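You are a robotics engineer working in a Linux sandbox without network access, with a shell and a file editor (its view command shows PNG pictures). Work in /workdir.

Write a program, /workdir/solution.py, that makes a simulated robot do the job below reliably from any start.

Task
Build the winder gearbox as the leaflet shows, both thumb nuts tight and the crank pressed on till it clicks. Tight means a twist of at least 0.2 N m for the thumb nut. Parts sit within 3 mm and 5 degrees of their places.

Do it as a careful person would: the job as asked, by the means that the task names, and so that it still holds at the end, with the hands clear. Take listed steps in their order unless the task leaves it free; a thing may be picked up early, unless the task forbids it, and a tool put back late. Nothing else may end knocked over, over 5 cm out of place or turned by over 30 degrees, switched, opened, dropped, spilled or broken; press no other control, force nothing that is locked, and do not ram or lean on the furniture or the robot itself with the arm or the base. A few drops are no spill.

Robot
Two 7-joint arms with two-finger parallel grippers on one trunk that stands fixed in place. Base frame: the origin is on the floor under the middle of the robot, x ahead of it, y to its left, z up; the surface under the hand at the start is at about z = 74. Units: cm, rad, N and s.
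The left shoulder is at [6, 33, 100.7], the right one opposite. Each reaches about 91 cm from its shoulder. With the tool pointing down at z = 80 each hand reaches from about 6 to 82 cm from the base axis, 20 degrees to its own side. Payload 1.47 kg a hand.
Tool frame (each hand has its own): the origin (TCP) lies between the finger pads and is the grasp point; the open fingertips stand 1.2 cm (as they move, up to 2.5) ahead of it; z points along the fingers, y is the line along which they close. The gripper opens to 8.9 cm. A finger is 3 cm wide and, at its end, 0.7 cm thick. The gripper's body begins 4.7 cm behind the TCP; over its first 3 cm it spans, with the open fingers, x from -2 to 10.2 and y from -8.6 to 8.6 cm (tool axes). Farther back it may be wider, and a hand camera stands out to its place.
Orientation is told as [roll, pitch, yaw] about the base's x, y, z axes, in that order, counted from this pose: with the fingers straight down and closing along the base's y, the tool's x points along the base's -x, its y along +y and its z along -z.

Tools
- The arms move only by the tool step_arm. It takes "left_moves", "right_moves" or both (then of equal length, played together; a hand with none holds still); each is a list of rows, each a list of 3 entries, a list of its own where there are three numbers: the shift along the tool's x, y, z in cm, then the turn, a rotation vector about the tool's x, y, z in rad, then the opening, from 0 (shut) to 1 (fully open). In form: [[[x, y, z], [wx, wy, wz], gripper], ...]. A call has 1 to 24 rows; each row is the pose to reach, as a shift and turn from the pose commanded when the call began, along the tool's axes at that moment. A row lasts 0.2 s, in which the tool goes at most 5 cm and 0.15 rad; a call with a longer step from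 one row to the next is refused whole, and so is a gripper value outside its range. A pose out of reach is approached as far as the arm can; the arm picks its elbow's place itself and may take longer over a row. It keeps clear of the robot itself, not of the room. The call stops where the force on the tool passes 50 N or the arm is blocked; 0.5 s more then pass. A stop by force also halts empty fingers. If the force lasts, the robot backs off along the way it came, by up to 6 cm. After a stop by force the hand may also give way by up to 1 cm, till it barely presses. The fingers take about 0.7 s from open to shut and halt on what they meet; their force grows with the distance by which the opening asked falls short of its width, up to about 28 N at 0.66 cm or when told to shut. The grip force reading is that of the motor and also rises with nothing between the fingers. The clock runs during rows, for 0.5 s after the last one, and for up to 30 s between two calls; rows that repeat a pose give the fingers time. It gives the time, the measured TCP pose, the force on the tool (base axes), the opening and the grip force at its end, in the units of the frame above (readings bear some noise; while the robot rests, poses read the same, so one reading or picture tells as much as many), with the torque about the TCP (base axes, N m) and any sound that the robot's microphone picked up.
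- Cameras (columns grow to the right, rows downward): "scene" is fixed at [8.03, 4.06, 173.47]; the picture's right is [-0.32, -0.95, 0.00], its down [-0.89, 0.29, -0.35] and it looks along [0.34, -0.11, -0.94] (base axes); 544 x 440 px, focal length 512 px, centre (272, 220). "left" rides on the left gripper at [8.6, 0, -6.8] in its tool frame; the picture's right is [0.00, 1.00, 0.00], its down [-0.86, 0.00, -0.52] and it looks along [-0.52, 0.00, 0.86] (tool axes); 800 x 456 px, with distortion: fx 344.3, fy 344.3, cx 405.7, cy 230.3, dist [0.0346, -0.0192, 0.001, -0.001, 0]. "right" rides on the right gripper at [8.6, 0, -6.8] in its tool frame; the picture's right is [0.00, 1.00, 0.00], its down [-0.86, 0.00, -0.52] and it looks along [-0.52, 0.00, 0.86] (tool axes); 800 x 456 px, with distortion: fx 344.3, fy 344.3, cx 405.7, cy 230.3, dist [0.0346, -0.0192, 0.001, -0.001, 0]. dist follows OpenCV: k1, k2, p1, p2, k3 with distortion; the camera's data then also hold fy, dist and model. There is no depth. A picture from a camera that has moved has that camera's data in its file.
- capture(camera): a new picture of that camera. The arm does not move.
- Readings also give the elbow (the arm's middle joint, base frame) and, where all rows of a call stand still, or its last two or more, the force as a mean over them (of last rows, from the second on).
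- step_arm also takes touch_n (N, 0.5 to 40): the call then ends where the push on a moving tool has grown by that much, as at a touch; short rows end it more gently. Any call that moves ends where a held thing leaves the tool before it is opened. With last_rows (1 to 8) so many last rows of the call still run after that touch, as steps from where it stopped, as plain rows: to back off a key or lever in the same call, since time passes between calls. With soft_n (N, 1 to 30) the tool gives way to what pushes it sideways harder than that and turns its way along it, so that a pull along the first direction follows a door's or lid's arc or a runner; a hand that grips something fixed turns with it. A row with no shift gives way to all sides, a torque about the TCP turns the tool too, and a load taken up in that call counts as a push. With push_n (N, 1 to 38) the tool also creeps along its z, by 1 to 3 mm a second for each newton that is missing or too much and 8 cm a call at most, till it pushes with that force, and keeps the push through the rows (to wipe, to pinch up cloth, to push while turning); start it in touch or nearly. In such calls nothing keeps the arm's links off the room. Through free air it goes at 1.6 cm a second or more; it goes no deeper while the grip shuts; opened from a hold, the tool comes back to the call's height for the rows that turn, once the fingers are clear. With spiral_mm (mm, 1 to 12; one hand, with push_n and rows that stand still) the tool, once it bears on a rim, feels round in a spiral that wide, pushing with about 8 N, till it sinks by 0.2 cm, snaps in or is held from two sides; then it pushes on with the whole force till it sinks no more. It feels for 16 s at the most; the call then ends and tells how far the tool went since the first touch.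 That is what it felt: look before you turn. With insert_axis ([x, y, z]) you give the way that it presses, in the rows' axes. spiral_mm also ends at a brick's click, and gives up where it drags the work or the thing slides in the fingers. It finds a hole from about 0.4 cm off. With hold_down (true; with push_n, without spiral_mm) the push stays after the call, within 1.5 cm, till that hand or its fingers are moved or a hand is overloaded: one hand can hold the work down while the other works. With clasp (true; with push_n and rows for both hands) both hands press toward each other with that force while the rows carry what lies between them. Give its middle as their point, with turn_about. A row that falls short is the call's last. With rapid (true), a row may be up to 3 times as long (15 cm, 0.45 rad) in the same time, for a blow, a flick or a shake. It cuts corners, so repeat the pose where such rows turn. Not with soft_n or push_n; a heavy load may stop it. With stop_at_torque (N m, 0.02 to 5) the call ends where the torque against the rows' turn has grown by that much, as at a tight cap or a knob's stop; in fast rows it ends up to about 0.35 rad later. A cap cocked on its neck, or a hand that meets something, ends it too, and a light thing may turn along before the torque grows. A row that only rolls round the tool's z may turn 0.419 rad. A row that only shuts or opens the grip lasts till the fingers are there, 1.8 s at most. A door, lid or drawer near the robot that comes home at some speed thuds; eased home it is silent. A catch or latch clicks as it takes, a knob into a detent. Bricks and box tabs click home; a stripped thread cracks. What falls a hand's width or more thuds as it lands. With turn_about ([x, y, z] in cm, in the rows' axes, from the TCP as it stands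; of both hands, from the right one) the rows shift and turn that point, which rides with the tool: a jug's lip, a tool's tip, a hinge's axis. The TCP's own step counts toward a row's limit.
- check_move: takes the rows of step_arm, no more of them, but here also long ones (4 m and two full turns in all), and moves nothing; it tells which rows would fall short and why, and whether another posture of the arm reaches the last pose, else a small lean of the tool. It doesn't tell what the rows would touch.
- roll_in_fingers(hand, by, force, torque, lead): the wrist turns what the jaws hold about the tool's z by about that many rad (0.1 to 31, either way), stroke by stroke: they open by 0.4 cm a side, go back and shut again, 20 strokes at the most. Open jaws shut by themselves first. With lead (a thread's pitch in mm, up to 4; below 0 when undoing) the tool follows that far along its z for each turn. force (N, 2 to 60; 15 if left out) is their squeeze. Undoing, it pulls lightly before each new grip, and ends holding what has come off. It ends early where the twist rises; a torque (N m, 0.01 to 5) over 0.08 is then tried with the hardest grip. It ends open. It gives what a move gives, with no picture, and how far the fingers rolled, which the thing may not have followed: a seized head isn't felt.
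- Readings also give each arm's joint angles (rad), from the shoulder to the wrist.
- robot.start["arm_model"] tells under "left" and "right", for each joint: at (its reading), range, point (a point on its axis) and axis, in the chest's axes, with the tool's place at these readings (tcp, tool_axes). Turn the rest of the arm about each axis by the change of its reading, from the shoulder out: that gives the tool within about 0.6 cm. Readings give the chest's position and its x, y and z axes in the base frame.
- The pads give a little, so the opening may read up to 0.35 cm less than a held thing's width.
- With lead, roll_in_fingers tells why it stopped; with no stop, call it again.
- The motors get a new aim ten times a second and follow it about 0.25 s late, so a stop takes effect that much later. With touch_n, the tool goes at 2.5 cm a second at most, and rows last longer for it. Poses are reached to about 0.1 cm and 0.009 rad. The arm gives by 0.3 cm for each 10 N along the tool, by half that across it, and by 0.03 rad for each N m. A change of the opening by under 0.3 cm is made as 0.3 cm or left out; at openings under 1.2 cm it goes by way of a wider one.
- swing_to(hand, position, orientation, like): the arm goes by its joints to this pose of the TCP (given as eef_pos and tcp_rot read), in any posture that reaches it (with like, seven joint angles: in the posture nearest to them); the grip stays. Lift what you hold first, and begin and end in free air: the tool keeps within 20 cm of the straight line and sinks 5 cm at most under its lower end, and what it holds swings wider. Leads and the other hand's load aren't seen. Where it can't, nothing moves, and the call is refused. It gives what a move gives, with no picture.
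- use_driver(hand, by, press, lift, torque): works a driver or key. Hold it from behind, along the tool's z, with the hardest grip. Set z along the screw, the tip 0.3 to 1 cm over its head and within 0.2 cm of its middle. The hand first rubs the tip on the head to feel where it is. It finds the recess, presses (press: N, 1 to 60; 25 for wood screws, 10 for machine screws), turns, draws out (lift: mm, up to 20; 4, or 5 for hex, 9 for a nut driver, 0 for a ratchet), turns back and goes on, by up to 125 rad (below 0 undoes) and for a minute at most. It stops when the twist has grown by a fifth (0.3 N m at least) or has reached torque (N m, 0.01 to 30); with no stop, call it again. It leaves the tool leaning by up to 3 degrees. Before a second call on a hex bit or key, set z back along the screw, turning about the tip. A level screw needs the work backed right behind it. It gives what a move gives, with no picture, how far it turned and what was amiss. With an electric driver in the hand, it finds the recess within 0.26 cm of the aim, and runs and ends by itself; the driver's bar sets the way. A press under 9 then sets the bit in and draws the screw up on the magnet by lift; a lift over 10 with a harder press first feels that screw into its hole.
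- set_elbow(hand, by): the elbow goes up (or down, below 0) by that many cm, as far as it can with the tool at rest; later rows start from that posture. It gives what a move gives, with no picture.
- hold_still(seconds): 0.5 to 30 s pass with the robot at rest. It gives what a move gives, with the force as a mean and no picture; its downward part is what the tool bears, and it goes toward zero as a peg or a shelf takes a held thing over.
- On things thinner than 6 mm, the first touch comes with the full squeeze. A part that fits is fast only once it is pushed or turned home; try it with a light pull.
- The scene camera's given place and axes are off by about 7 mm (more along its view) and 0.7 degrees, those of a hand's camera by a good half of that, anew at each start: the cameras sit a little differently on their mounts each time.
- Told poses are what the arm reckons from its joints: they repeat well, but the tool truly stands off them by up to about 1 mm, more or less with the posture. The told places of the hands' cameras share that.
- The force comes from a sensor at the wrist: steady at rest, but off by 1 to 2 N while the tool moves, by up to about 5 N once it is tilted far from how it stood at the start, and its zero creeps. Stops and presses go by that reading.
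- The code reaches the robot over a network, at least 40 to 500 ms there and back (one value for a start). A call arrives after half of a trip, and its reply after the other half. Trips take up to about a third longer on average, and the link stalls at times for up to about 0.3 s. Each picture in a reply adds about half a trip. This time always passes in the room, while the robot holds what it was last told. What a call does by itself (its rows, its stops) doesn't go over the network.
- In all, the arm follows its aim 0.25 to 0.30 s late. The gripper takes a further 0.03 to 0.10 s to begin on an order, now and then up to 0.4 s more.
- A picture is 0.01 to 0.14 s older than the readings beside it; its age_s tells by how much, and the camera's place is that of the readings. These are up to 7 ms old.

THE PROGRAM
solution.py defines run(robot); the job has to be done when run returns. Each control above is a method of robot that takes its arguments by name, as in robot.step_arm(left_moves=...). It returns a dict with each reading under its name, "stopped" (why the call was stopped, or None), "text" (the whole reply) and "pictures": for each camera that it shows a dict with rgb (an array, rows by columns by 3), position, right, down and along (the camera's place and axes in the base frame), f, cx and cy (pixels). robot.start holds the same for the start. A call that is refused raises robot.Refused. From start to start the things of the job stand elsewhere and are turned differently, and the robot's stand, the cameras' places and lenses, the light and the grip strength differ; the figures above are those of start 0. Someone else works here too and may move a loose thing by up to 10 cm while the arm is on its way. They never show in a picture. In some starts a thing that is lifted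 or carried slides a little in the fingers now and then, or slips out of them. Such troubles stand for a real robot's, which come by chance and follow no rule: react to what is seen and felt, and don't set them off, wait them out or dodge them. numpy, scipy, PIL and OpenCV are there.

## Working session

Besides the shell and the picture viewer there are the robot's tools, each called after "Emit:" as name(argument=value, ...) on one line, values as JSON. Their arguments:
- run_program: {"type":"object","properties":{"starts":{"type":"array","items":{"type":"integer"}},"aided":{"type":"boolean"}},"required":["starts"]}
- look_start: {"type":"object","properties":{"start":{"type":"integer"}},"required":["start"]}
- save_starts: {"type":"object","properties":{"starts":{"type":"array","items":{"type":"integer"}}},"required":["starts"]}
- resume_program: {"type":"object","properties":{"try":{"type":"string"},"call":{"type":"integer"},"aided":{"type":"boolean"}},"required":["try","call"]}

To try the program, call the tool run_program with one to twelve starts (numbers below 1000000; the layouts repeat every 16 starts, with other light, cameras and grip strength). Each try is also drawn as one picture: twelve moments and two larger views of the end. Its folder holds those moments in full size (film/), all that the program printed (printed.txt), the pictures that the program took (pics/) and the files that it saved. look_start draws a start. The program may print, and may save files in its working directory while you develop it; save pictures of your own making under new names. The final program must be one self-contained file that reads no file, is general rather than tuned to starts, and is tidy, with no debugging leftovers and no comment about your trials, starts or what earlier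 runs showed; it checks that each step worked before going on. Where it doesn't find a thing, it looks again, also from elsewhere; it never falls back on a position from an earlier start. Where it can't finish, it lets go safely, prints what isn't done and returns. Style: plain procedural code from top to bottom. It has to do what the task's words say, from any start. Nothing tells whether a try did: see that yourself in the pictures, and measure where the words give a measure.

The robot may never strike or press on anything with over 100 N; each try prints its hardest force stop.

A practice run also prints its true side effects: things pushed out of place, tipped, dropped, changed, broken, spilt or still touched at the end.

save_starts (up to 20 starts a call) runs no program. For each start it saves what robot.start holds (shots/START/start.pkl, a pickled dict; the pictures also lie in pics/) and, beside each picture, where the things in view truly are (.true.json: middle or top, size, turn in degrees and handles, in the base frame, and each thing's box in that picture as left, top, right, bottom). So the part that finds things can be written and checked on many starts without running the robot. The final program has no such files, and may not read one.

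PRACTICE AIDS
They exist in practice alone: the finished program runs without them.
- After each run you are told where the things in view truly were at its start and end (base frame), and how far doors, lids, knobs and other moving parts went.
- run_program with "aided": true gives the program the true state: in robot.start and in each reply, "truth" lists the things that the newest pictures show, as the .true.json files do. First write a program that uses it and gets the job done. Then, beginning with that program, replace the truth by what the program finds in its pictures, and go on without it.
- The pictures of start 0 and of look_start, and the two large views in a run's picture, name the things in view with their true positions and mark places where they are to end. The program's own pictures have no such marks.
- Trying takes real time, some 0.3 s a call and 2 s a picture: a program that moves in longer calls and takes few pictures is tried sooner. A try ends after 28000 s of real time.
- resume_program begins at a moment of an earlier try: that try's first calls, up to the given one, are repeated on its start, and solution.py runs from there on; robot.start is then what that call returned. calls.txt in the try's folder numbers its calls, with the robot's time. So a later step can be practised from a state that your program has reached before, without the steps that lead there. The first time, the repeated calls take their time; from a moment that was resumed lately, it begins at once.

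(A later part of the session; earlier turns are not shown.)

```bash
cd /workdir && cat src/70_fitting.py; cat work/wrap.py work/e9.py work/rs.sh work/build.sh
```

```text
# ---------------------------------------------------------------------------------------------
# Fitting the parts
# ---------------------------------------------------------------------------------------------

SHAFTS = (SEAT_PITCH, 0.0, -SEAT_PITCH)
SHAFT_TOPS = (7.45, 7.45, 9.3)
# The leaflet's steps: the part, its place (along the base and up), and the height at which it first meets others.
STEPS = ([("bearing", x, 1.5, BLOCK_TOP) for x in SHAFTS] + [(gear, x, 1.4, 2.6) for gear, x in zip(GEARS, SHAFTS)]
         + [("spacer", side * STUD_PITCH, BLOCK_TOP, STUD_TOP) for side in (1, -1)] + [("plate", 0.0, 6.0, STUD_TOP)]
         + [("bearing", x, 6.4, top) for x, top in zip(SHAFTS, SHAFT_TOPS)]
         + [("thumb nut", side * STUD_PITCH, 6.9, STUD_TOP) for side in (1, -1)] + [("crank", -SEAT_PITCH, 8.0, 9.3)])
ABOVE_ALL = 10.4
NUT_TORQUE, NUT_LEAD = 0.3, 1.25


def move_base(change):
    state["base"] = change @ state["base"]
    for hand in HANDS:
        state["base by"][hand] = change @ state["base by"][hand]
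    for part in state["parts"]:
        if part["placed"]:
            part["pose"] = change @ part["pose"]


def base_in_view(hand, view, guess):
    """Fits the base from a guess at its pose and notes where it stands. Tells whether it was found."""
    old = state["base by"][hand]
    blockers = [(guess @ inverse(old) @ p["pose"], BULK[p["kind"]]) for p in state["parts"] if p["placed"]]
    if hand in state["held"]:
        blockers.append((view["tool"] @ state["held"][hand]["pose"], BULK[state["held"][hand]["part"]["kind"]]))
    T, share, count = fit_pose([view], "base", guess, (0.2, 0.2, 0, 0, 0, 0.01), (10, 5, 2, 2), blockers=blockers)
    if share > 0.55 and count > 40:
        move_base(T @ inverse(old))
    return share > 0.55 and count > 40


def see_base(hand, view):
    """Measures the base's pose anew; it stands loose and may have slid."""
    if base_in_view(hand, view, state["base by"][hand]):
        return
    for distance in (18, 24):
        for view in look_around(hand, apply(state["base"], [0, DOT_SIDE, BLOCK_TOP]), 2, distance, 6.0):
            if any(base_in_view(hand, view, guess) for guess in base_guesses(view)):
                raise Trouble("the base had to be looked for")
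    raise Trouble("the base is not to be seen")


def bring_over(hand, place, entry):
    """Carries the held part to just above the height at which it enters, lined up by a picture.
    Returns the tool's pose with the part in its place."""
    kind = state["held"][hand]["part"]["kind"]
    goals, postures = fitting_poses(hand, kind, place)
    cameras = (inverse(state["base"]) @ goals @ [8.6, 0, 0, 1])[:, 0]
    k = np.argmin(np.abs(cameras) + 0.1 * np.abs(postures - joints(hand)).max(1))
    aside = -state["base"][:3, 1] * (10.5 if kind == "plate" else 7.0)
    above = shifted(goal_for(hand, state["base by"][hand] @ frame(place), goals[k]), UP * (ABOVE_ALL - place[2]))
    beside = shifted(above, aside)
    travel(hand, beside, follow(hand, follow(hand, postures[k], above)[0], beside)[0][0])
    view = look(hand)
    see_held(hand, view)
    see_base(hand, view)
    goal = goal_for(hand, state["base by"][hand] @ frame(place), goals[k])
    glide(hand, shifted(goal, UP * (ABOVE_ALL - place[2])))
    lower(hand, goal[2, 3] + entry - place[2] + 0.35, 0.45)
    return goal


def held_axis(hand):
    return apply(state["aim"][hand], state["held"][hand]["pose"][:3, 3] if hand in state["held"] else np.zeros(3))


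def wiggle(hand, radius, twist, force):
    """Presses down lightly while the hand goes twice round a small circle and twists to and fro."""
    start, axis = state["aim"][hand], held_axis(hand)
    sizes = np.minimum(np.minimum(np.arange(1, 25) / 4, np.arange(23, -1, -1) / 2), 1)
    play(hand, [shifted(turned(start, turn(UP * twist * size * np.sin(0.4 * k)), axis), radius * size * level(0.62 * k))
                for k, size in enumerate(sizes)], push_n=force)


def work_in(hand, z, slack, twist):
    """Lowers the held part till the TCP is within slack of height z, and works it in where it meets a rim."""
    for radius, force in ((0.14, 3), (0.24, 3), (0.34, 4), (0.15, 6), (None, 7)):
        if lower(hand, z, force=force) < slack:
            return
        if radius:
            wiggle(hand, radius, twist, force + 0.5)
            if tool(hand)[2, 3] - z < slack:
                return
    raise Trouble(f"the {state['held'][hand]['part']['kind']} does not go in")


def hop_in(hand, z, slack):
    """Lowers the held part at its aim and then at places round it, lifting it in between, till the TCP gets within
    slack of height z. A shaft that stands loose would follow a part that slides on it."""
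    aim = state["aim"][hand]
    for by in [0 * UP] + [radius * level(2 * np.pi * k / count) for radius, count in ((0.16, 6), (0.32, 10)) for k in range(count)]:
        if by.any():
            rise(hand, 0.2)
            glide(hand, shifted(aim, by + UP * (state["aim"][hand] - aim)[2, 3]))
        if lower(hand, z, force=2.5) < slack:
            return
    raise Trouble(f"the {state['held'][hand]['part']['kind']} does not go in")


def leave_in_place(hand, place):
    part = let_go(hand, state["base"] @ frame(place))
    part["placed"] = True
    return part


def touch_top(hand, x, top, width):
    """Sets the fingertips, so far apart, on a fitted part. Returns the TCP's height for the part in its place."""
    rise(hand, max(0.0, TABLE_Z + top + 1.2 + fingertip(width) - state["aim"][hand][2, 3]))
    if width != state["asked"][hand]:
        set_fingers(hand, width)
    axes = tool_axes(yaw_and_lean(state["aim"][hand][:3, :3])[0])
    goal = frame(apply(state["base by"][hand], (x, 0, top + fingertip(width))), axes)
    glide(hand, frame(np.append(goal[:2, 3], state["aim"][hand][2, 3]), axes))
    lower(hand, goal[2, 3] + 0.7, 0.45)
    lower(hand, goal[2, 3] - 0.45, force=3)
    return goal[2, 3]


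def feel_top(hand, x, top, width, force=0):
    """Feels a fitted part, pressing it home if it stands high. Returns how much higher it is than it should be."""
    z = touch_top(hand, x, top, width)
    for radius in (0.15, 0.3, 0.45):
        if force and tool(hand)[2, 3] - z > 0.12:
            wiggle(hand, radius, 0, force)
    return tool(hand)[2, 3] - z


def confirm(part, off):
    """A part that is not at its height counts as loose again."""
    if not -0.3 < off < 0.2:
        part.update(placed=False, pose=shifted(part["pose"], UP * max(off, 0)))
        raise Trouble(f"the {part['kind']} is {off:.1f} cm off its height")


def press_bearing(hand, part, place):
    part.update(placed=True, pose=state["base"] @ frame(place))
    confirm(part, feel_top(hand, place[0], place[2] + 0.8, 1.45, 5))


def seat_bearing(hand, goal, place):
    hop_in(hand, goal[2, 3] + 0.3, 0.35)
    press_bearing(hand, leave_in_place(hand, place), place)


def seat_gear(hand, goal, place):
    work_in(hand, goal[2, 3] - 0.3, 0.68, 0.15)
    part = leave_in_place(hand, place)
    confirm(part, feel_top(hand, place[0], place[2] + height_of(part["kind"]), 0))


def seat_spacer(hand, goal, place):
    work_in(hand, goal[2, 3] - 0.3, 0.55, 0)
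    leave_in_place(hand, place)


def seat_plate(hand, goal, place):
    work_in(hand, goal[2, 3] - 0.3, 0.5, 0.012)
    part = leave_in_place(hand, place)
    confirm(part, feel_top(hand, 0.0, place[2] + 0.9, 2.6, 5))


def roll(hand, by):
    """Turns the nut between the fingers, stroke by stroke. Tells whether the twist reached the torque."""
    call("roll_in_fingers", hand, state["aim"][hand], hand=hand, by=by, force=15, torque=NUT_TORQUE, lead=NUT_LEAD * np.sign(by))
    state["aim"][hand], state["asked"][hand] = tool(hand), opening(hand)
    return "rose to the torque" in state["now"]["text"]


def screw_on(hand, goal, place):
    """Starts the held nut on its stud, runs it down and tightens it."""
    if lower(hand, goal[2, 3], 0.06, 2.5) < 0.2:
        held, over = state["held"][hand], frame((0, 0, 1.2), turn([np.pi, 0, 0]))
        held.update(pose=held["pose"] @ over, lays=[over[:3, :3]], sequel="put down")
        raise Trouble("the thumb nut does not take the thread this way up")
    wiggle(hand, 0.1, 0, 3)
    start, axis = state["aim"][hand], held_axis(hand)
    play(hand, [turned(start, turn(-UP * 0.108 * k), axis) for k in range(1, 25)], push_n=4)
    part = leave_in_place(hand, place)
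    width, off = TOP_GRIPS["thumb nut"][0], tool(hand)[2, 3] - goal[2, 3]
    for _ in range(3):
        grip = state["base by"][hand] @ frame(place + UP * (off + 0.2)) @ top_grip("thumb nut", 0)
        glide(hand, frame(np.append(grip[:2, 3], state["aim"][hand][2, 3]), state["aim"][hand][:3, :3]))
        lower(hand, grip[2, 3], 0.3)
        tight = roll(hand, 31) or roll(hand, 31)
        off = feel_top(hand, place[0], place[2] + 1.2, 1.2)
        if tight and abs(off) < 0.2:
            return
        if not -0.3 < off < 0.7:
            break
        rise(hand, 0.5)
        set_fingers(hand, width + PLAY)
    confirm(part, off if abs(off) > 0.3 else 0.3)


def press_on(hand, goal, place):
    """Slides the held crank onto its shaft and presses it till it clicks, at need with the fingertips."""
    work_in(hand, goal[2, 3] + 0.1, 0.35, 0)
    state["heard"] = ""
    lower(hand, goal[2, 3] - 0.8, 0.08, 24)
    rise(hand, max(0.0, tool(hand)[2, 3] - state["aim"][hand][2, 3]))
    part = leave_in_place(hand, place)
    z = touch_top(hand, place[0], place[2] + 1.98, 0)
    for force in (28, 38):
        if not clicked() and tool(hand)[2, 3] - z < 0.6:
            lower(hand, z - 1.5, 0.08, force)
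            z = touch_top(hand, place[0], place[2] + 1.98, 0)
    if not clicked():
        confirm(part, max(tool(hand)[2, 3] - z, 0.2))


def clicked():
    return "snap" in state["heard"] or "click" in state["heard"]


FITTINGS = {"bearing": seat_bearing, "spacer": seat_spacer, "plate": seat_plate, "thumb nut": screw_on, "crank": press_on}


# ---------------------------------------------------------------------------------------------
# The job
# ---------------------------------------------------------------------------------------------

def draw_back():
    """Takes each hand that is low up and out of whatever it is in."""
    for hand in HANDS:
        for _ in range(2):
            try:
                if hand not in state["held"] and tool(hand)[2, 3] < TABLE_Z + ABOVE_ALL and tool(hand)[2, 2] > -0.98:
                    glide(hand, backed(state["aim"][hand], 6), 1.0)
                lowest = apply(state["aim"][hand], np.vstack([gripper_points(opening(hand)), load_of(hand)]))[:, 2].min()
                if lowest < TABLE_Z + ABOVE_ALL - 0.3:
                    rise(hand, TABLE_Z + ABOVE_ALL - lowest)
                break
            except Trouble as trouble:
                print(f"While drawing back: {trouble}.")


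def attempt(action, times):
    """Runs an action till it works; after the last failure its trouble is passed on."""
    for left in reversed(range(times)):
        try:
            return action()
        except Trouble as trouble:
            print(f"Trouble: {trouble}.")
            if left == 0:
                raise
        finally:
            draw_back()


def install(kind, x, z, entry):
    place = np.array([x, 0.0, z])
    fitters = [hand for hand in HANDS if len(fitting_poses(hand, kind, place)[0])]
    if not fitters:
        raise Trouble(f"no hand reaches the place of the {kind}")
    if kind == "bearing" and not state["held"]:
        search(kind)
        for part in loose_parts(kind):
            if np.linalg.norm(apply(inverse(state["base"]), part["pose"][:3, 3]) - place) < 0.6:
                goals, postures = fitting_poses(fitters[0], kind, place)
                park(OTHER[fitters[0]])
                travel(fitters[0], backed(goals[0], 9.0), postures[0])
                return press_bearing(fitters[0], part, place)
    hand = fetch(kind, fitters)
    FITTINGS.get(kind, seat_gear)(hand, bring_over(hand, place, entry), place)


def withdraw(hand):
    if hand in state["held"]:
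        put_down(hand, [])
    park(hand)


def run(robot):
    begin(robot)
    left = list(STEPS)
    try:
        attempt(survey, 3)
        while left:
            attempt(lambda: install(*left[0]), 12)
            left.pop(0)
    except Trouble:
        print("Not fitted: " + ", ".join(step[0] for step in left) + ".")
    else:
        print("The gearbox is built: both thumb nuts are tight and the crank has clicked.")
    for hand in HANDS:
        try:
            attempt(lambda: withdraw(hand), 3)
        except Trouble:
            print(f"The {hand} hand could not be cleared.")
# ---- development wrapper: logs, pictures, checkpoints ----
import pickle, time as _time, traceback
np.set_printoptions(precision=3, suppress=True, linewidth=220)
LOG = open('log.txt', 'w'); CALLS = [0]; VIEWS = [0]
def note(*a):
    print(*a, file=LOG, flush=True)
class Spy:
    def __init__(s, robot): s.r = robot; s.Refused = robot.Refused; s.start = robot.start
    def __getattr__(s, name):
        def f(**kw):
            CALLS[0] += 1
            try: r = getattr(s.r, name)(**kw)
            except s.r.Refused as e:
                CALLS[0] -= 1; note('  %s REFUSED %s' % (name, e), {k: np.round(v, 3) if k != 'hand' else v for k, v in kw.items()} if name == 'swing_to' else ''); raise
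            if name == 'capture':
                s.pic = r['pictures'][kw['camera']]; return r
            h = kw.get('hand') or ('left' if 'left_moves' in kw else 'right')
            g = {k: v for k, v in kw.items() if k not in ('left_moves', 'right_moves', 'hand', 'position', 'orientation', 'like')}
            extra = ' | '.join(l for l in r['text'].split('\n') if l.strip() and not l.startswith(('left', 'right', 'chest', 'time', 'stopped')))
            if name == 'check_move': note('  check', r['text']); return r
            note('  #%d %.0fs %s %s' % (CALLS[0], r['time'], name[:4], h[0]), r[h + '_eef_pos'], r[h + '_tcp_rot'], 'F', r[h + '_wrist_force'], 'Mz', r[h + '_moment'][2], 'w', r[h + '_grip_width'], g or '', (r['stopped'] or '').split('; the commanded')[0], extra[:260], 'q', np.array(r[h + '_joint angles']))
            return r
        return f
_look = look
def look(hand):
    v = _look(hand); VIEWS[0] += 1; v['id'] = VIEWS[0]
    p = dict(state['robot'].pic); p['rgb'] = cv2.imencode('.png', p['rgb'])[1]
    pickle.dump((hand, p, state['correction'][hand], state['balance'][hand], v['tool'], v['width']), open('v%03d.pkl' % VIEWS[0], 'wb'))
    note('  view', VIEWS[0], hand)
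    return v
def rel(T): return (T[:3, 3], T[:3, 2], round(float(heading(T[:3, 0])), 3))
def spy_on(name, before=None, after=None):
    f = globals()[name]
    def g(*a, **k):
        b = before(*a, **k) if before else None
        r = f(*a, **k)
        if after: after(b, r, *a, **k)
        return r
    globals()[name] = g
spy_on('fit_in_view', None, lambda b, r, view, kind, T, *a, **k: note('     fit', kind, round(r[1], 2), *rel(inverse(view['tool']) @ r[0])))
spy_on('see_held', lambda h, v: note('   held was', *rel(state['held'][h]['pose']), 'tool-aim', (v['tool'] - state['aim'][h])[:3, 3]), lambda b, r, h, v: note('   held now', *rel(state['held'][h]['pose'])))
spy_on('move_base', lambda c: note('   base moves', (c @ state['base'] - state['base'])[:2, 3], round(rotvec_of(c[:3, :3])[2], 4)))
spy_on('pick_up', lambda p, g: note('PICK', p['kind'], *rel(p['pose']), g['hand'], g['sequel'], g['point'], round(g['cost'], 1), np.round(yaw_and_lean(g['tool'][:3, :3])[0], 2), yaw_and_lean(g['tool'][:3, :3])[1]))
spy_on('check_place', None, lambda b, r, p, v: note('   at', *rel(p['pose'])))
spy_on('bring_over', lambda h, p, e: note('FIT', state['held'][h]['part']['kind'], p, h), lambda b, r, *a: note('   goal', r[:3, 3]))
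spy_on('feel_top', None, lambda b, r, *a, **k: note('   TOP off', round(r, 3)))
spy_on('put_down', lambda *a: note('PUT DOWN')); spy_on('hand_over', lambda *a: note('HAND OVER'))
spy_on('candidates', None, lambda b, r, v, k, c, s: note('   candidates', k, [x.get('id') for x in v], [(round(float(a), 2), *middle_of(k, T).round(1).tolist(), round(float(T[2, 2]), 2)) for a, T in r[:max(3, c + 1)]]))
spy_on('search', lambda k: lost_parts() and note('SEARCH', [p['kind'] for p in lost_parts()]))
def checkpoint(name):
    pickle.dump(({k: v for k, v in state.items() if k not in ('robot', 'now')}, CALLS[0], VIEWS[0]), open('ck_%s.pkl' % name, 'wb'))
    note('CHECKPOINT', name, 'call', CALLS[0])
def restore(robot, path):
    s, CALLS[0], VIEWS[0] = pickle.load(open(path, 'rb')); state.update(s); state.update(robot=robot, now=robot.start); state.setdefault('denied', []); [p.setdefault('tried', []) for p in state['parts']]
def tell_parts():
    for p in state['parts']:
        T = p['pose']
        note('   ', p['kind'], None if T is None else (apply(T, (body_of(p['kind']).min(0) + body_of(p['kind']).max(0)) / 2), round(np.degrees(np.arccos(min(1, T[2, 2]))))))
RESUME=None; LAST=15
_run, _install, _begin, _survey, ALL = run, install, begin, survey, list(STEPS)
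SEEN=set()
def install(*step):
    k=ALL.index(step)
    if k not in SEEN: SEEN.add(k); checkpoint(str(k))
    return _install(*step)
def survey():
    if not RESUME: _survey(); tell_parts()
def begin(robot):
    if RESUME: restore(robot,'/workdir/runs/%s/ck_%d.pkl'%RESUME); state.setdefault('heard','')
    else: _begin(robot)
_print=print
def print(*a,**k):
    if k: return _print(*a,**k)
    note('>>',*a)
    if not a[0].startswith('Trouble'): _print(*a)
def run(robot):
    STEPS[:]=ALL[RESUME[1] if RESUME else 0:LAST]
    try: _run(Spy(robot)); checkpoint('end'); note('CPU',_time.process_time())
    except Exception: note(traceback.format_exc()); _print('CRASH')
#!/bin/bash
# rs.sh script run step last : build for a resume and tell the call number
cd /workdir; sed -i "1s/.*/RESUME=('$2',$3); LAST=$4/" work/$1.py; [ "$2" = none ] && sed -i "1s/.*/RESUME=None; LAST=$4/" work/$1.py; work/build.sh $1; [ "$2" = none ] || grep "CHECKPOINT $3 " runs/$2/log.txt
#!/bin/bash
cd /workdir; for f in src/*.py; do cat $f; echo; echo; done > /tmp/_s.py; cat /tmp/_s.py work/wrap.py work/$1.py > solution.py; python3 -c "import ast;ast.parse(open('/workdir/solution.py').read())"
```

```bash
cd /workdir && sed -n 45,128p src/60_fetching.py; cat work/ed.py work/dev.py work/t6.py work/e11.py work/s.sh
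```

```text
    """Grips on a part that lies. A disc that stands on edge is to be set down aslant, so that it falls flat."""
    floor, grips = max(apply(T, body_of(kind))[:, 2].min(), TABLE_Z), []
    lays = [turn(0.7 * unit(cross(T[:3, 2], UP))) @ T[:3, :3]] if kind in DISCS else [settled(kind, T)[:3, :3], T[:3, :3]]
    slants = [(0, 0)] + [(way * p, way * a) for p, a in ((0.25, 0), (0.5, 0), (0.5, 0.9), (0.75, 0.9)) for way in (1, -1)]
    for number, (point, width, endwise) in enumerate(SIDE_GRIPS[kind]):
        middle, spare = apply(T, point), 0.5 * endwise
        for (pitch, aside), half_turns in itertools.product(slants, (0, 1)):
            axes = tool_axes(heading(T[:3, 2]) + np.pi * (half_turns + endwise / 2)) @ turn([0, pitch, 0])
            depth = (middle[2] - floor - 0.2 - (1.5 - abs(aside)) * abs(np.sin(pitch))) / np.cos(pitch)
            sequel = "put down" if number or aside or kind in DISCS or axes[:, 2] @ T[:3, 2] < -0.1 else "hand over"
            grips += [make_grip(frame(middle, axes) @ frame((aside, 0, d - fingertip(width))), width, point, sequel, lays, True, spare)
                      for d in (min(depth, 1.1), 0.36 - spare) if depth > 0.35 - spare]
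    return grips


def tipping_grips(kind, T):
    """Grips on a disc that lies upside down, from which it can be stood on edge."""
    width = TOP_GRIPS[kind][0]
    tools = [backed(frame(T[:3, 3], tool_axes(k * np.pi / 12) @ turn([0, -0.45, 0])), fingertip(width) - 0.45) for k in range(24)]
    return [make_grip(pose, width, (0, 0, 0), "put down", [turn(1.45 * pose[:3, 1]) @ T[:3, :3]], spare=0) for pose in tools]


def tight_grips(kind, T, grips):
    """Variants for a part that lies close to other things: off its middle, shallower, and with less play."""
    variants = []
    for grip, aside, higher in itertools.product(grips, (0, 0.5, -0.5, 0.95, -0.95), (0, 0.2)):
        pose = shifted(grip["tool"], aside * level(heading(grip["tool"][:3, 0])) + higher * UP)
        x, _, z = apply(inverse(pose), apply(T, grip["point"]) + grip["spare"] * UP)
        if abs(x) < 1.2 and fingertip(grip["width"]) - z > 0.28:
            variants.append(dict(grip, tool=pose, play=0.6, sequel="put down"))
    return variants


def reachable(room, hand, goals, widths, margin, back=HOVER):
    """Which goals the hand can go to along its fingers, and for those the posture at the beginning of that way."""
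    good = np.ones(len(goals), bool)
    for width, by in [(w, 0) for w in widths] + [(widths[-1], back * k / 3) for k in (1, 2, 3)]:
        good[good] = tools_clear(room, goals[good] @ frame((0, 0, -by)), gripper_points(width), margin, 0.05)
    postures = np.zeros((len(goals), 7))
    if good.any():
        low, found = pick_postures(room, hand, goals[good])
        good[good], low = found, low[found]
    if good.any():
        postures[good], reached = follow(hand, low, goals[good] @ frame((0, 0, -back)))
        good[good] = reached & (arm_clearance(room, hand, postures[good]) > 1.0)
    return good, postures


def fitting_poses(hand, kind, place):
    """The tool's poses with a part, held from above, in its place (base frame), and postures above them."""
    spins = {"crank": [0.0], "thumb nut": np.arange(12) * np.pi / 6}.get(kind, [0.0, np.pi])
    goals = np.array([state["base by"][hand] @ frame(place) @ top_grip(kind, spin) for spin in spins])
    room = {0: np.maximum(state["tall"], state["clutter"])}
    good, postures = reachable(room, hand, goals, [OPEN / 2], 0.5, 9.0)
    if kind == "thumb nut":
        good = np.all([np.roll(good, k) for k in range(6)], 0) & (SIDE[hand] * postures[:, 6] > -0.35)
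    return goals[good], postures[good]


def grip_options(part, fitters):
    """The grips that are in reach and clear, each with its hand and posture, the best first.
    Grips like those already tried in vain come late."""
    kind, T, options = part["kind"], part["pose"], {}
    grips = (top_grips if T[2, 2] > 0.45 else tipping_grips if kind in DISCS and T[2, 2] < -0.9 else side_grips)(kind, T)
    grips = [grip for grip in grips if grip["tool"][2, 2] < -0.55]
    for doubt, (clutter, margin, tight) in enumerate([(True, 1.25, False), (True, 0.5, False), (False, 0.5, False),
                                                      (False, 0.25, False), (True, 0.25, True), (False, 0.25, True)]):
        if any(option["detour"] < (TRIED if tight else 1) for option in options.values()):
            break
        room, choices = room_without(part, clutter=clutter), tight_grips(kind, T, grips) if tight else grips
        for hand, width in itertools.product(HANDS, {choice["width"] for choice in choices}):
            numbers = np.array([k for k, choice in enumerate(choices) if choice["width"] == width])
            good, postures = reachable(room, hand, np.array([choices[k]["tool"] for k in numbers]),
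                                       [width, width + choices[0]["play"]], margin)
            for k, posture in zip(numbers[good], postures[good]):
                goal, sequel, point = choices[k]["tool"], choices[k]["sequel"], apply(T, choices[k]["point"])
                if (OTHER[hand] if sequel == "hand over" else hand) not in fitters:
                    sequel = "put down"
                detour = SEQUELS[sequel] + sum(TRIED + 2 * (other == hand) for other, place, closing in part["tried"]
                                               if np.linalg.norm(place - point) < 1 and abs(closing @ goal[:3, 1]) > 0.9)
                tips = goal[:3, 3] + fingertip(width) * goal[:3, 2]
                cost = (detour + 2.0 * doubt + 5 * np.arccos(min(1, -goal[2, 2])) + 0.5 * abs(abs(posture[6]) - 1.5)
                        + 3 * (tips - point)[2] * (choices[k]["sideways"] or tight) + abs((tips - point) @ goal[:3, 0]) * tight
                        + 0.25 * np.abs(posture - joints(hand)).max() + 0.04 * np.linalg.norm(goal[:3, 3] - shoulder(hand)))
def sub(f,a,b):
    f='/workdir/src/'+f; s=open(f).read(); assert s.count(a)==1,(f,a,s.count(a)); open(f,'w').write(s.replace(a,b))
def between(f,a,b,new):
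    f='/workdir/src/'+f; s=open(f).read(); i=s.index(a); j=s.index(b,i) if b else len(s); open(f,'w').write(s[:i]+new+s[j:])
import glob,pickle,json,time
for _f in sorted(glob.glob('/workdir/src/*.py')): exec(compile(open(_f).read(),_f,'exec'),globals())
np.set_printoptions(precision=3,suppress=True,linewidth=200)
def corr(c): return frame(c[:3],turn(c[3:]))
def pkl_view(f,hand,c):
    d=pickle.load(open(f,'rb')); l=d['last']
    tool=frame(l[hand+'_eef_pos'],Rotation.from_euler('xyz',l[hand+'_tcp_rot']).as_matrix()@FINGERS_DOWN)
    return make_view(d['pic'],corr(c),1,tool,l[hand+'_grip_width'])
def overlay(view,items,size=260,zoom=3,centre=None,blockers=()):
    hid=hidden_mask(view,blockers); ms=[match_outline(view,k,T,hid,2)+[T] for k,T in items]
    if centre is None: 
        k,T=items[0]; centre=project(view,apply(T,np.vstack(PIECES[k]).mean(0) if k in PIECES else np.zeros(3)))
    o=np.array(centre)-size/2
    M=np.array([[zoom,0,-o[0]*zoom],[0,zoom,-o[1]*zoom]])
    im=cv2.warpAffine((view['rgb'][:,:,::-1]**0.8*255).astype(np.uint8),M,(int(size*zoom),int(size*zoom)),flags=cv2.INTER_CUBIC)
    for pts,n,e,f,T in ms:
        px=project(view,apply(T,pts)); ok=f&(np.abs(((px-e)*n).sum(1))<1)
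        for p,k in zip(px,ok): cv2.circle(im,tuple(((p-o)*zoom*8).astype(int)),6,(0,255,0) if k else (255,0,255),-1,cv2.LINE_AA,3)
    return im
def grid(ims,cols,name='/workdir/work/m.png'):
    ims=list(ims)
    while len(ims)%cols: ims.append(ims[0]*0)
    cv2.imwrite(name,np.vstack([np.hstack(ims[k:k+cols]) for k in range(0,len(ims),cols)]))
def survey_views(d):
    return {h:[make_view(p,np.eye(4),1,T,w) for hh,p,T,w in pickle.load(open(d+'/survey.pkl','rb')) if hh==h] for h in HANDS}
NAMES={'ball bearing':'bearing','spacer tube':'spacer','bearing plate':'plate'}
def truth(n):
    out=[]
    for f in glob.glob(f'/workdir/shots/{n%16}/pics/*.true.json'):
        d=json.load(open(f))
        for t in (d if isinstance(d,list) else d['things']):
            k=NAMES.get(t['name'],t['name'])
            if 'centre' in t and not any(k==o[0] and np.linalg.norm(o[1]-t['centre'])<0.3 for o in out): out.append((k,np.array(t['centre']),t.get('tilt'),t.get('yaw')))
    return out
def box_centre(k,T):
    P=np.vstack(BULK[k]); return apply(T,(P.min(0)+P.max(0))/2)
def load_view(d,k,C=None,B=None):
    hand,p,c,b,T,w=pickle.load(open(f'{d}/v{k:03d}.pkl','rb')); p['rgb']=cv2.imdecode(p['rgb'],1)
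    v=make_view(p,c if C is None else C[hand],b if B is None else B[hand],T,w); v['hand']=hand; v['id']=k; return v
def load_ck(d,name):
    s,calls,nv=pickle.load(open(f'{d}/ck_{name}.pkl','rb')); state.update(s); return nv
def all_views(d):
    n=load_ck(d,'survey'); return [load_view(d,k,state['correction'],state['balance']) for k in range(1,n+1)]
exec(open('/workdir/work/dev.py').read())
d='/workdir/runs/032_start38'; load_ck(d,'13')
print(state['base'][:3,3], state['wall'])
for hand in HANDS:
  for place in ([8.26,0,6.9],[-8.26,0,6.9]):
    kind='thumb nut'; spins=np.arange(12)*np.pi/6
    goals = np.array([state["base by"][hand] @ frame(place) @ top_grip(kind, spin) for spin in spins])
    room = {0: np.maximum(state["tall"], state["clutter"])}
    good, postures = reachable(room, hand, goals, [OPEN / 2], 0.5, 9.0)
    c=[tools_clear(room,goals@frame((0,0,-b)),gripper_points(OPEN/2),0.5,0.05).astype(int) for b in (0,3)]
    print(hand,place,good.astype(int),c[0],pick_postures(room,hand,goals)[1].astype(int),postures[:,6].round(1))
    print('   tall',[ (round(x,1),float(state['tall'][cells(np.array([x,goals[0,1,3],0]))])) for x in np.arange(72,84,1.5)])
d='/workdir/runs/032_start35'; load_ck(d,'end')
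vs=[load_view(d,k) for k in (86,87,88)]
g=stray_guesses(vs,'crank'); print(len(g), len(may_be_at('crank',g)))
print(np.unique((g[:, :3] @ np.append(inner_points('crank').mean(0), 1)).round(1),axis=0))
for s,T in best_fits(vs,'crank',g,3): print(s,T[:3,3],T[:3,2],T[:3,0])
for v in vs: print(patches(v,'orange',TABLE_Z+2,0,1000),patches(v,'orange',TABLE_Z+2,1.2,32))
d='/workdir/runs/032_start39'; v=load_view(d,88); colour_map(v,'orange'); h,s,val=v['maps']['hsv']
for nm,(x,y) in dict(crank=(412,250),crank2=(412,280),floor=(370,250),floor2=(440,240),floor3=(300,100)).items(): print(nm,h[y,x],s[y,x],val[y,x])
RESUME=None; LAST=15
_run, _install, _begin, _survey, ALL = run, install, begin, survey, list(STEPS)
SEEN=set()
def install(*step):
    k=ALL.index(step)
    if k not in SEEN: SEEN.add(k); checkpoint(str(k))
    return _install(*step)
def survey():
    if not RESUME: _survey(); tell_parts()
def begin(robot):
    if RESUME: restore(robot,'/workdir/runs/%s/ck_%d.pkl'%RESUME); state.setdefault('heard','')
    else: _begin(robot)
_print=print
def print(*a,**k):
    if k: return _print(*a,**k)
    note('>>',*a)
    if not a[0].startswith('Trouble'): _print(*a)
def run(robot):
    STEPS[:]=ALL[RESUME[1] if RESUME else 0:LAST]
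    try: _run(Spy(robot)); checkpoint('end'); note('CPU',_time.process_time())
    except Exception: note(traceback.format_exc()); _print('CRASH')
# development only: lets parts go on the way, to practise finding them again
DROPPED={}; RNG=[]
def chance():
    if not RNG: RNG.append(np.random.default_rng(int(np.abs(state['robot'].start['pictures']['scene']['rgb'].astype(int)).sum())%100000+SALT))
    return RNG[0]
SALT=0; P_DROP=0.75; P_LATE=0.12
def plan_drop():
    k=max(SEEN) if SEEN else -1
    if k not in DROPPED: u=chance().uniform(); DROPPED[k]='late' if u<P_LATE else 'swing' if u<P_DROP else None
    return k
def let_slip(hand,poses):
    note('DEV DROP',state['held'][hand]['part']['kind'],tool(hand)[:3,3])
    state['asked'][hand]=opening(hand)+1.0; play(hand,poses); set_fingers(hand,0)
    raise Trouble('dev drop did not let go')
_swing,_glide=swing,glide
def swing(hand,goal,posture,halvings=3):
    if len(state['held'])==1 and hand in state['held'] and DROPPED[plan_drop()]=='swing':
        DROPPED[plan_drop()]=None; q=joints(hand); qs=q+np.linspace(chance().uniform(0.05,0.9),1,200)[:,None]*(posture-q); Ts=forward(hand,qs)[2]
        _swing(hand,Ts[0],qs[0]); rows=[Ts[0]]
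        for T in Ts:
            if len(rows)<3 and (np.linalg.norm((T-rows[-1])[:3,3])>3 or np.linalg.norm(rotvec_of(T[:3,:3].T@rows[-1][:3,:3]))>0.12): rows.append(T)
        let_slip(hand,rows[1:] or rows)
    return _swing(hand,goal,posture,halvings)
def glide(hand,goal,pace=3.0,**g):
    if hand in state['held'] and len(state['held'])==1 and DROPPED[plan_drop()]=='late' and np.linalg.norm((goal-state['aim'][hand])[:2,3])>5:
        DROPPED[plan_drop()]=None; a=state['aim'][hand]; f=chance().uniform(0.1,0.8); _glide(hand,shifted(a,f*(goal-a)[:3,3]))
        let_slip(hand,[shifted(a,min(1,f+0.3)*(goal-a)[:3,3])])
    return _glide(hand,goal,pace,**g)
#!/bin/bash
# s.sh run pattern before after
grep -B$3 -A$4 -m1 -E "$2" /workdir/runs/$1/log.txt | sed -E 's/ q \[.*//; s/stopped in row [0-9]+ \((left|right) hand\): the force on the tool changed.*/TOUCH/; s/ Mz [-0-9.]+//; s/np.float64//g' | cut -c1-${5:-140}
```

View /workdir/start0/pics/000_scene.png

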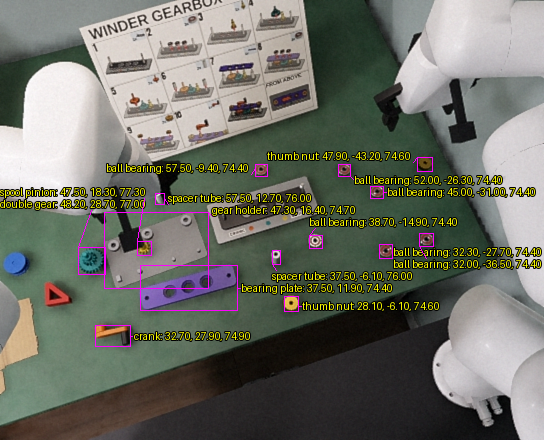

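```bash
cd /workdir && for s in 33 41; do echo == $s; awk '/CHECKPOINT 14 /{f=1} f' runs/032_start$s/log.txt | awk '/FIT crank/{f=1} f' | sed -E 's/ q \[.*//; s/stopped in row [0-9]+ \((left|right) hand\): the force on the tool changed.*/TOUCH/; s/ Mz [-0-9.]+//; s/np.float64//g' | cut -c1-190 | head -48; done
```

```text
== 33
FIT crank [-3.63  0.    8.  ] left
  #408 892s swin l [51.41, -7.82, 87.47] [-0.005, 0.0, -1.568] F [-0.1, -0.4, -0.2] w 2.01   
  view 72 left
   held was [-0.502  0.     3.038] [-0. -0. -1.] 3.141 tool-aim [ 0.031 -0.016  0.045]
     fit crank 0.79 [-0.448  0.005  3.038] [-0. -0. -1.] 3.141
     fit crank 0.93 [-0.495  0.007  3.134] [-0.04  -0.    -0.999] 3.141
   held now [-0.495  0.007  3.134] [-0.04  -0.    -0.999] 3.141
   base moves [0.075 0.079] -0.0
  #410 894s step l [58.41, -7.72, 87.57] [0.002, -0.042, -1.571] F [0.1, -0.1, -0.3] w 2.01   
  #411 895s step l [58.38, -7.64, 86.73] [0.002, -0.04, -1.571] F [0.1, -0.1, -0.3] w 2.01 {'touch_n': 4}  
   goal [58.402 -7.641 85.112]
  #412 898s step l [58.44, -7.61, 85.32] [0.004, -0.038, -1.571] F [0.4, 1.0, 2.2] w 2.01 {'touch_n': 3}  
  #413 901s step l [58.48, -7.82, 85.26] [0.002, -0.045, -1.573] F [-2.6, 2.9, 12.2] w 2.01 {'touch_n': 24}  
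  #414 902s step l [58.48, -7.81, 85.26] [0.003, -0.047, -1.573] F [-1.9, 1.8, 11.9] w 2.01   
  #415 904s step l [58.45, -7.81, 85.26] [0.003, -0.047, -1.573] F [0.2, 0.0, 0.1] w 3.28   
  #416 905s step l [58.39, -7.63, 86.71] [0.0, -0.04, -1.573] F [0.2, -0.1, -0.3] w 3.28   
  #417 906s step l [58.41, -7.66, 86.71] [0.0, -0.04, -1.573] F [0.2, -0.2, -0.1] w 0.0   
  #418 907s step l [58.39, -8.34, 86.7] [-0.002, 0.0, -1.564] F [0.0, -0.4, 0.0] w 0.0   
  #419 908s step l [58.4, -8.28, 87.12] [0.0, 0.0, -1.564] F [0.2, 0.0, -0.1] w 0.0 {'touch_n': 4}  
  #420 910s step l [58.45, -8.3, 86.57] [-0.002, 0.0, -1.564] F [0.1, -0.1, 0.6] w 0.0 {'touch_n': 3} TOUCH
  #421 915s step l [58.61, -8.29, 86.53] [0.007, -0.003, -1.564] F [-6.1, 5.7, 20.9] w 0.0 {'touch_n': 28}  
  #422 916s step l [58.56, -8.28, 86.56] [0.002, -0.002, -1.564] F [-1.4, 1.9, 8.4] w 0.0   
  #423 917s step l [58.44, -8.31, 86.56] [0.004, -0.002, -1.562] F [-0.4, 1.4, 8.0] w 0.0   
  #424 918s step l [58.32, -8.29, 86.55] [-0.002, 0.0, -1.564] F [0.4, 0.0, 0.6] w 0.0 {'touch_n': 4}  
  #425 919s step l [58.34, -8.31, 86.55] [-0.002, 0.0, -1.564] F [0.2, 0.1, 0.7] w 0.0 {'touch_n': 3} TOUCH
  #426 924s step l [58.54, -8.33, 86.5] [0.005, 0.0, -1.569] F [-4.6, 5.8, 20.1] w 0.0 {'touch_n': 38}  
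  #427 925s step l [58.38, -8.29, 86.55] [0.0, 0.0, -1.571] F [0.2, 1.0, 6.2] w 0.0   
  #428 926s step l [58.42, -8.27, 86.55] [0.0, 0.0, -1.571] F [-0.1, 0.4, 6.1] w 0.0   
  #429 927s step l [58.34, -8.28, 86.57] [-0.005, 0.001, -1.571] F [0.3, 0.0, 0.6] w 0.0 {'touch_n': 4}  
  #430 928s step l [58.39, -8.28, 86.56] [-0.005, 0.001, -1.571] F [0.2, 0.0, 0.5] w 0.0 {'touch_n': 3} TOUCH
>> Trouble: the crank is 0.2 cm off its height.
PICK crank [58.495 -8.287 82.2  ] [0. 0. 1.] -1.576 right fit (0, 0, 0.5) 8.7 2.09 [-0.  0.  0.]
  #431 932s swin l [33.0, 40.0, 104.05] [0.002, -0.004, -1.573] F [0.1, -0.4, 0.0] w 0.0   
  #432 933s step r [32.99, -33.0, 103.96] [0.002, -0.003, 1.574] F [0.9, 0.1, -0.2] w 3.37   
  #433 935s swin r [58.8, -8.72, 96.1] [0.0, -0.003, 2.089] F [0.2, 0.5, -0.4] w 3.37   
  view 73 right
   at [58.362 -8.266 81.952] [-0.006 -0.016  1.   ] -1.591
  #435 937s step r [58.55, -8.83, 90.6] [-0.012, -0.01, 2.07] F [0.9, 0.1, 0.3] w 3.37   
  view 74 right
   at [58.365 -8.176 81.82 ] [-0.02  -0.022  1.   ] -1.587
  #437 938s step r [58.46, -8.75, 89.46] [-0.031, -0.009, 2.08] F [0.9, 0.4, 0.1] w 3.37   
  #438 941s step r [58.55, -8.74, 86.64] [-0.03, -0.009, 2.079] F [0.6, 0.1, 0.6] w 3.37 {'touch_n': 3.5} TOUCH
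>> Trouble: the fingers met something at the crank.
PICK crank [58.365 -8.176 81.82 ] [-0.02  -0.022  1.   ] -1.587 right fit (0, 0, 0.5) 9.0 2.6 [ 0.022 -0.02   0.   ]
  #439 943s step r [58.55, -8.74, 86.64] [-0.031, -0.009, 2.079] F [0.4, 0.1, 0.5] w 3.37   
  #440 944s swin r [58.5, -8.8, 95.85] [-0.028, 0.005, 2.606] F [0.6, 0.3, -0.3] w 3.37   
  view 75 right
   at [58.425 -8.328 82.068] [ 0.007 -0.014  1.   ] -1.588
== 41
FIT crank [-3.63  0.    8.  ] left
  #425 1097s swin l [41.84, 3.79, 86.62] [0.054, -0.138, 2.648] F [0.1, 0.1, -0.5] w 1.99   
  #426 1101s swin l [46.44, -2.92, 87.4] [0.004, 0.003, -1.314] F [-0.3, 0.3, -0.8] w 1.99   
  view 74 left
   held was [-0.494  0.     3.016] [ 0. -0. -1.] -2.88 tool-aim [ 0.089  0.061 -0.015]
     fit crank 0.37 [-0.181 -0.013  3.016] [ 0.  0. -1.] -2.88
     fit crank 0.36 [-0.262 -0.013  3.108] [ 0.004  0.    -1.   ] -2.88
     fit crank 0.36 [-0.255 -0.017  3.1  ] [ 0.014  0.    -1.   ] -2.88
     fit crank 0.36 [-0.353 -0.022  3.284] [-0.047  0.    -0.999] -2.88
     fit crank 0.37 [-0.262 -0.018  3.064] [ 0.065  0.    -0.998] -2.879
     fit crank 0.11 [-0.213  0.141  2.939] [-0.145  0.    -0.989] -2.877
     fit crank 0.38 [-0.21  -0.018  2.891] [ 0.202  0.    -0.979] -2.875
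     fit crank 0.38 [-0.446 -0.024  3.407] [-0.05  -0.    -0.999] -2.88
     fit crank 0.36 [-0.464 -0.024  3.461] [-0.082  0.    -0.997] -2.879
     fit crank 0.37 [-0.352 -0.02   3.196] [ 0.048 -0.    -0.999] -2.88
     fit crank 0.36 [-0.52  -0.022  3.647] [-0.189  0.    -0.982] -2.875
     fit crank 0.39 [-0.344 -0.021  3.132] [ 0.111  0.    -0.994] -2.878
     fit crank 0.38 [-0.458 -0.025  3.394] [-0.019  0.    -1.   ] -2.88
     fit crank 0.35 [-0.581 -0.026  3.647] [-0.116  0.    -0.993] -2.878
     fit crank 0.38 [-0.521 -0.023  3.495] [-0.041  0.    -0.999] -2.88
     fit crank 0.29 [-0.913 -0.076  4.332] [-0.343  0.    -0.939] -2.864
     fit crank 0.32 [-0.501 -0.012  3.257] [ 0.208  0.    -0.978] -2.874
>> Trouble: the crank does not sit in the fingers as it should.
FIT crank [-3.63  0.    8.  ] left
  #428 1104s swin l [46.43, -2.91, 87.42] [0.004, 0.003, -1.314] F [-0.5, 0.4, -0.7] w 1.99   
  view 75 left
   held was [-0.494  0.     3.016] [ 0. -0. -1.] -2.88 tool-aim [ 0.086  0.058 -0.014]
     fit crank 0.39 [-0.179 -0.012  3.016] [ 0.  0. -1.] -2.88
     fit crank 0.35 [-0.18  -0.006  2.989] [ 0.029  0.    -1.   ] -2.88
     fit crank 0.38 [-0.234 -0.011  3.048] [ 0.045  0.    -0.999] -2.88
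     fit crank 0.38 [-0.288 -0.013  3.178] [-0.023  0.    -1.   ] -2.88
     fit crank 0.38 [-0.246 -0.014  3.036] [ 0.074  0.    -0.997] -2.879
     fit crank 0.39 [-0.225 -0.004  3.134] [-0.058  0.    -0.998] -2.88
     fit crank 0.38 [-0.289 -0.016  3.026] [ 0.16  -0.    -0.987] -2.877
     fit crank 0.39 [-0.442 -0.02   3.403] [-0.048  0.    -0.999] -2.88
     fit crank 0.35 [-0.482 -0.022  3.497] [-0.091  0.    -0.996] -2.879
     fit crank 0.4 [-0.407 -0.018  3.301] [ 0.014  0.    -1.   ] -2.88
     fit crank 0.35 [-0.522 -0.021  3.651] [-0.189  0.    -0.982] -2.875
     fit crank 0.39 [-0.344 -0.017  3.111] [ 0.139 -0.    -0.99 ] -2.877
     fit crank 0.36 [-0.523 -0.021  3.516] [-0.058 -0.    -0.998] -2.88
     fit crank 0.39 [-0.575 -0.021  3.652] [-0.126  0.    -0.992] -2.878
     fit crank 0.38 [-0.516 -0.02   3.472] [-0.021 -0.    -1.   ] -2.88
     fit crank 0.34 [-0.639 -0.02   3.841] [-0.225  0.    -0.974] -2.873
     fit crank 0.38 [-0.482 -0.019  3.298] [ 0.132 -0.    -0.991] -2.878
>> Trouble: the crank does not sit in the fingers as it should.
FIT crank [-3.63  0.    8.  ] left
  #430 1106s swin l [46.43, -2.91, 87.42] [0.004, 0.003, -1.314] F [-0.2, 0.2, -0.2] w 1.99   
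  view 76 left
```

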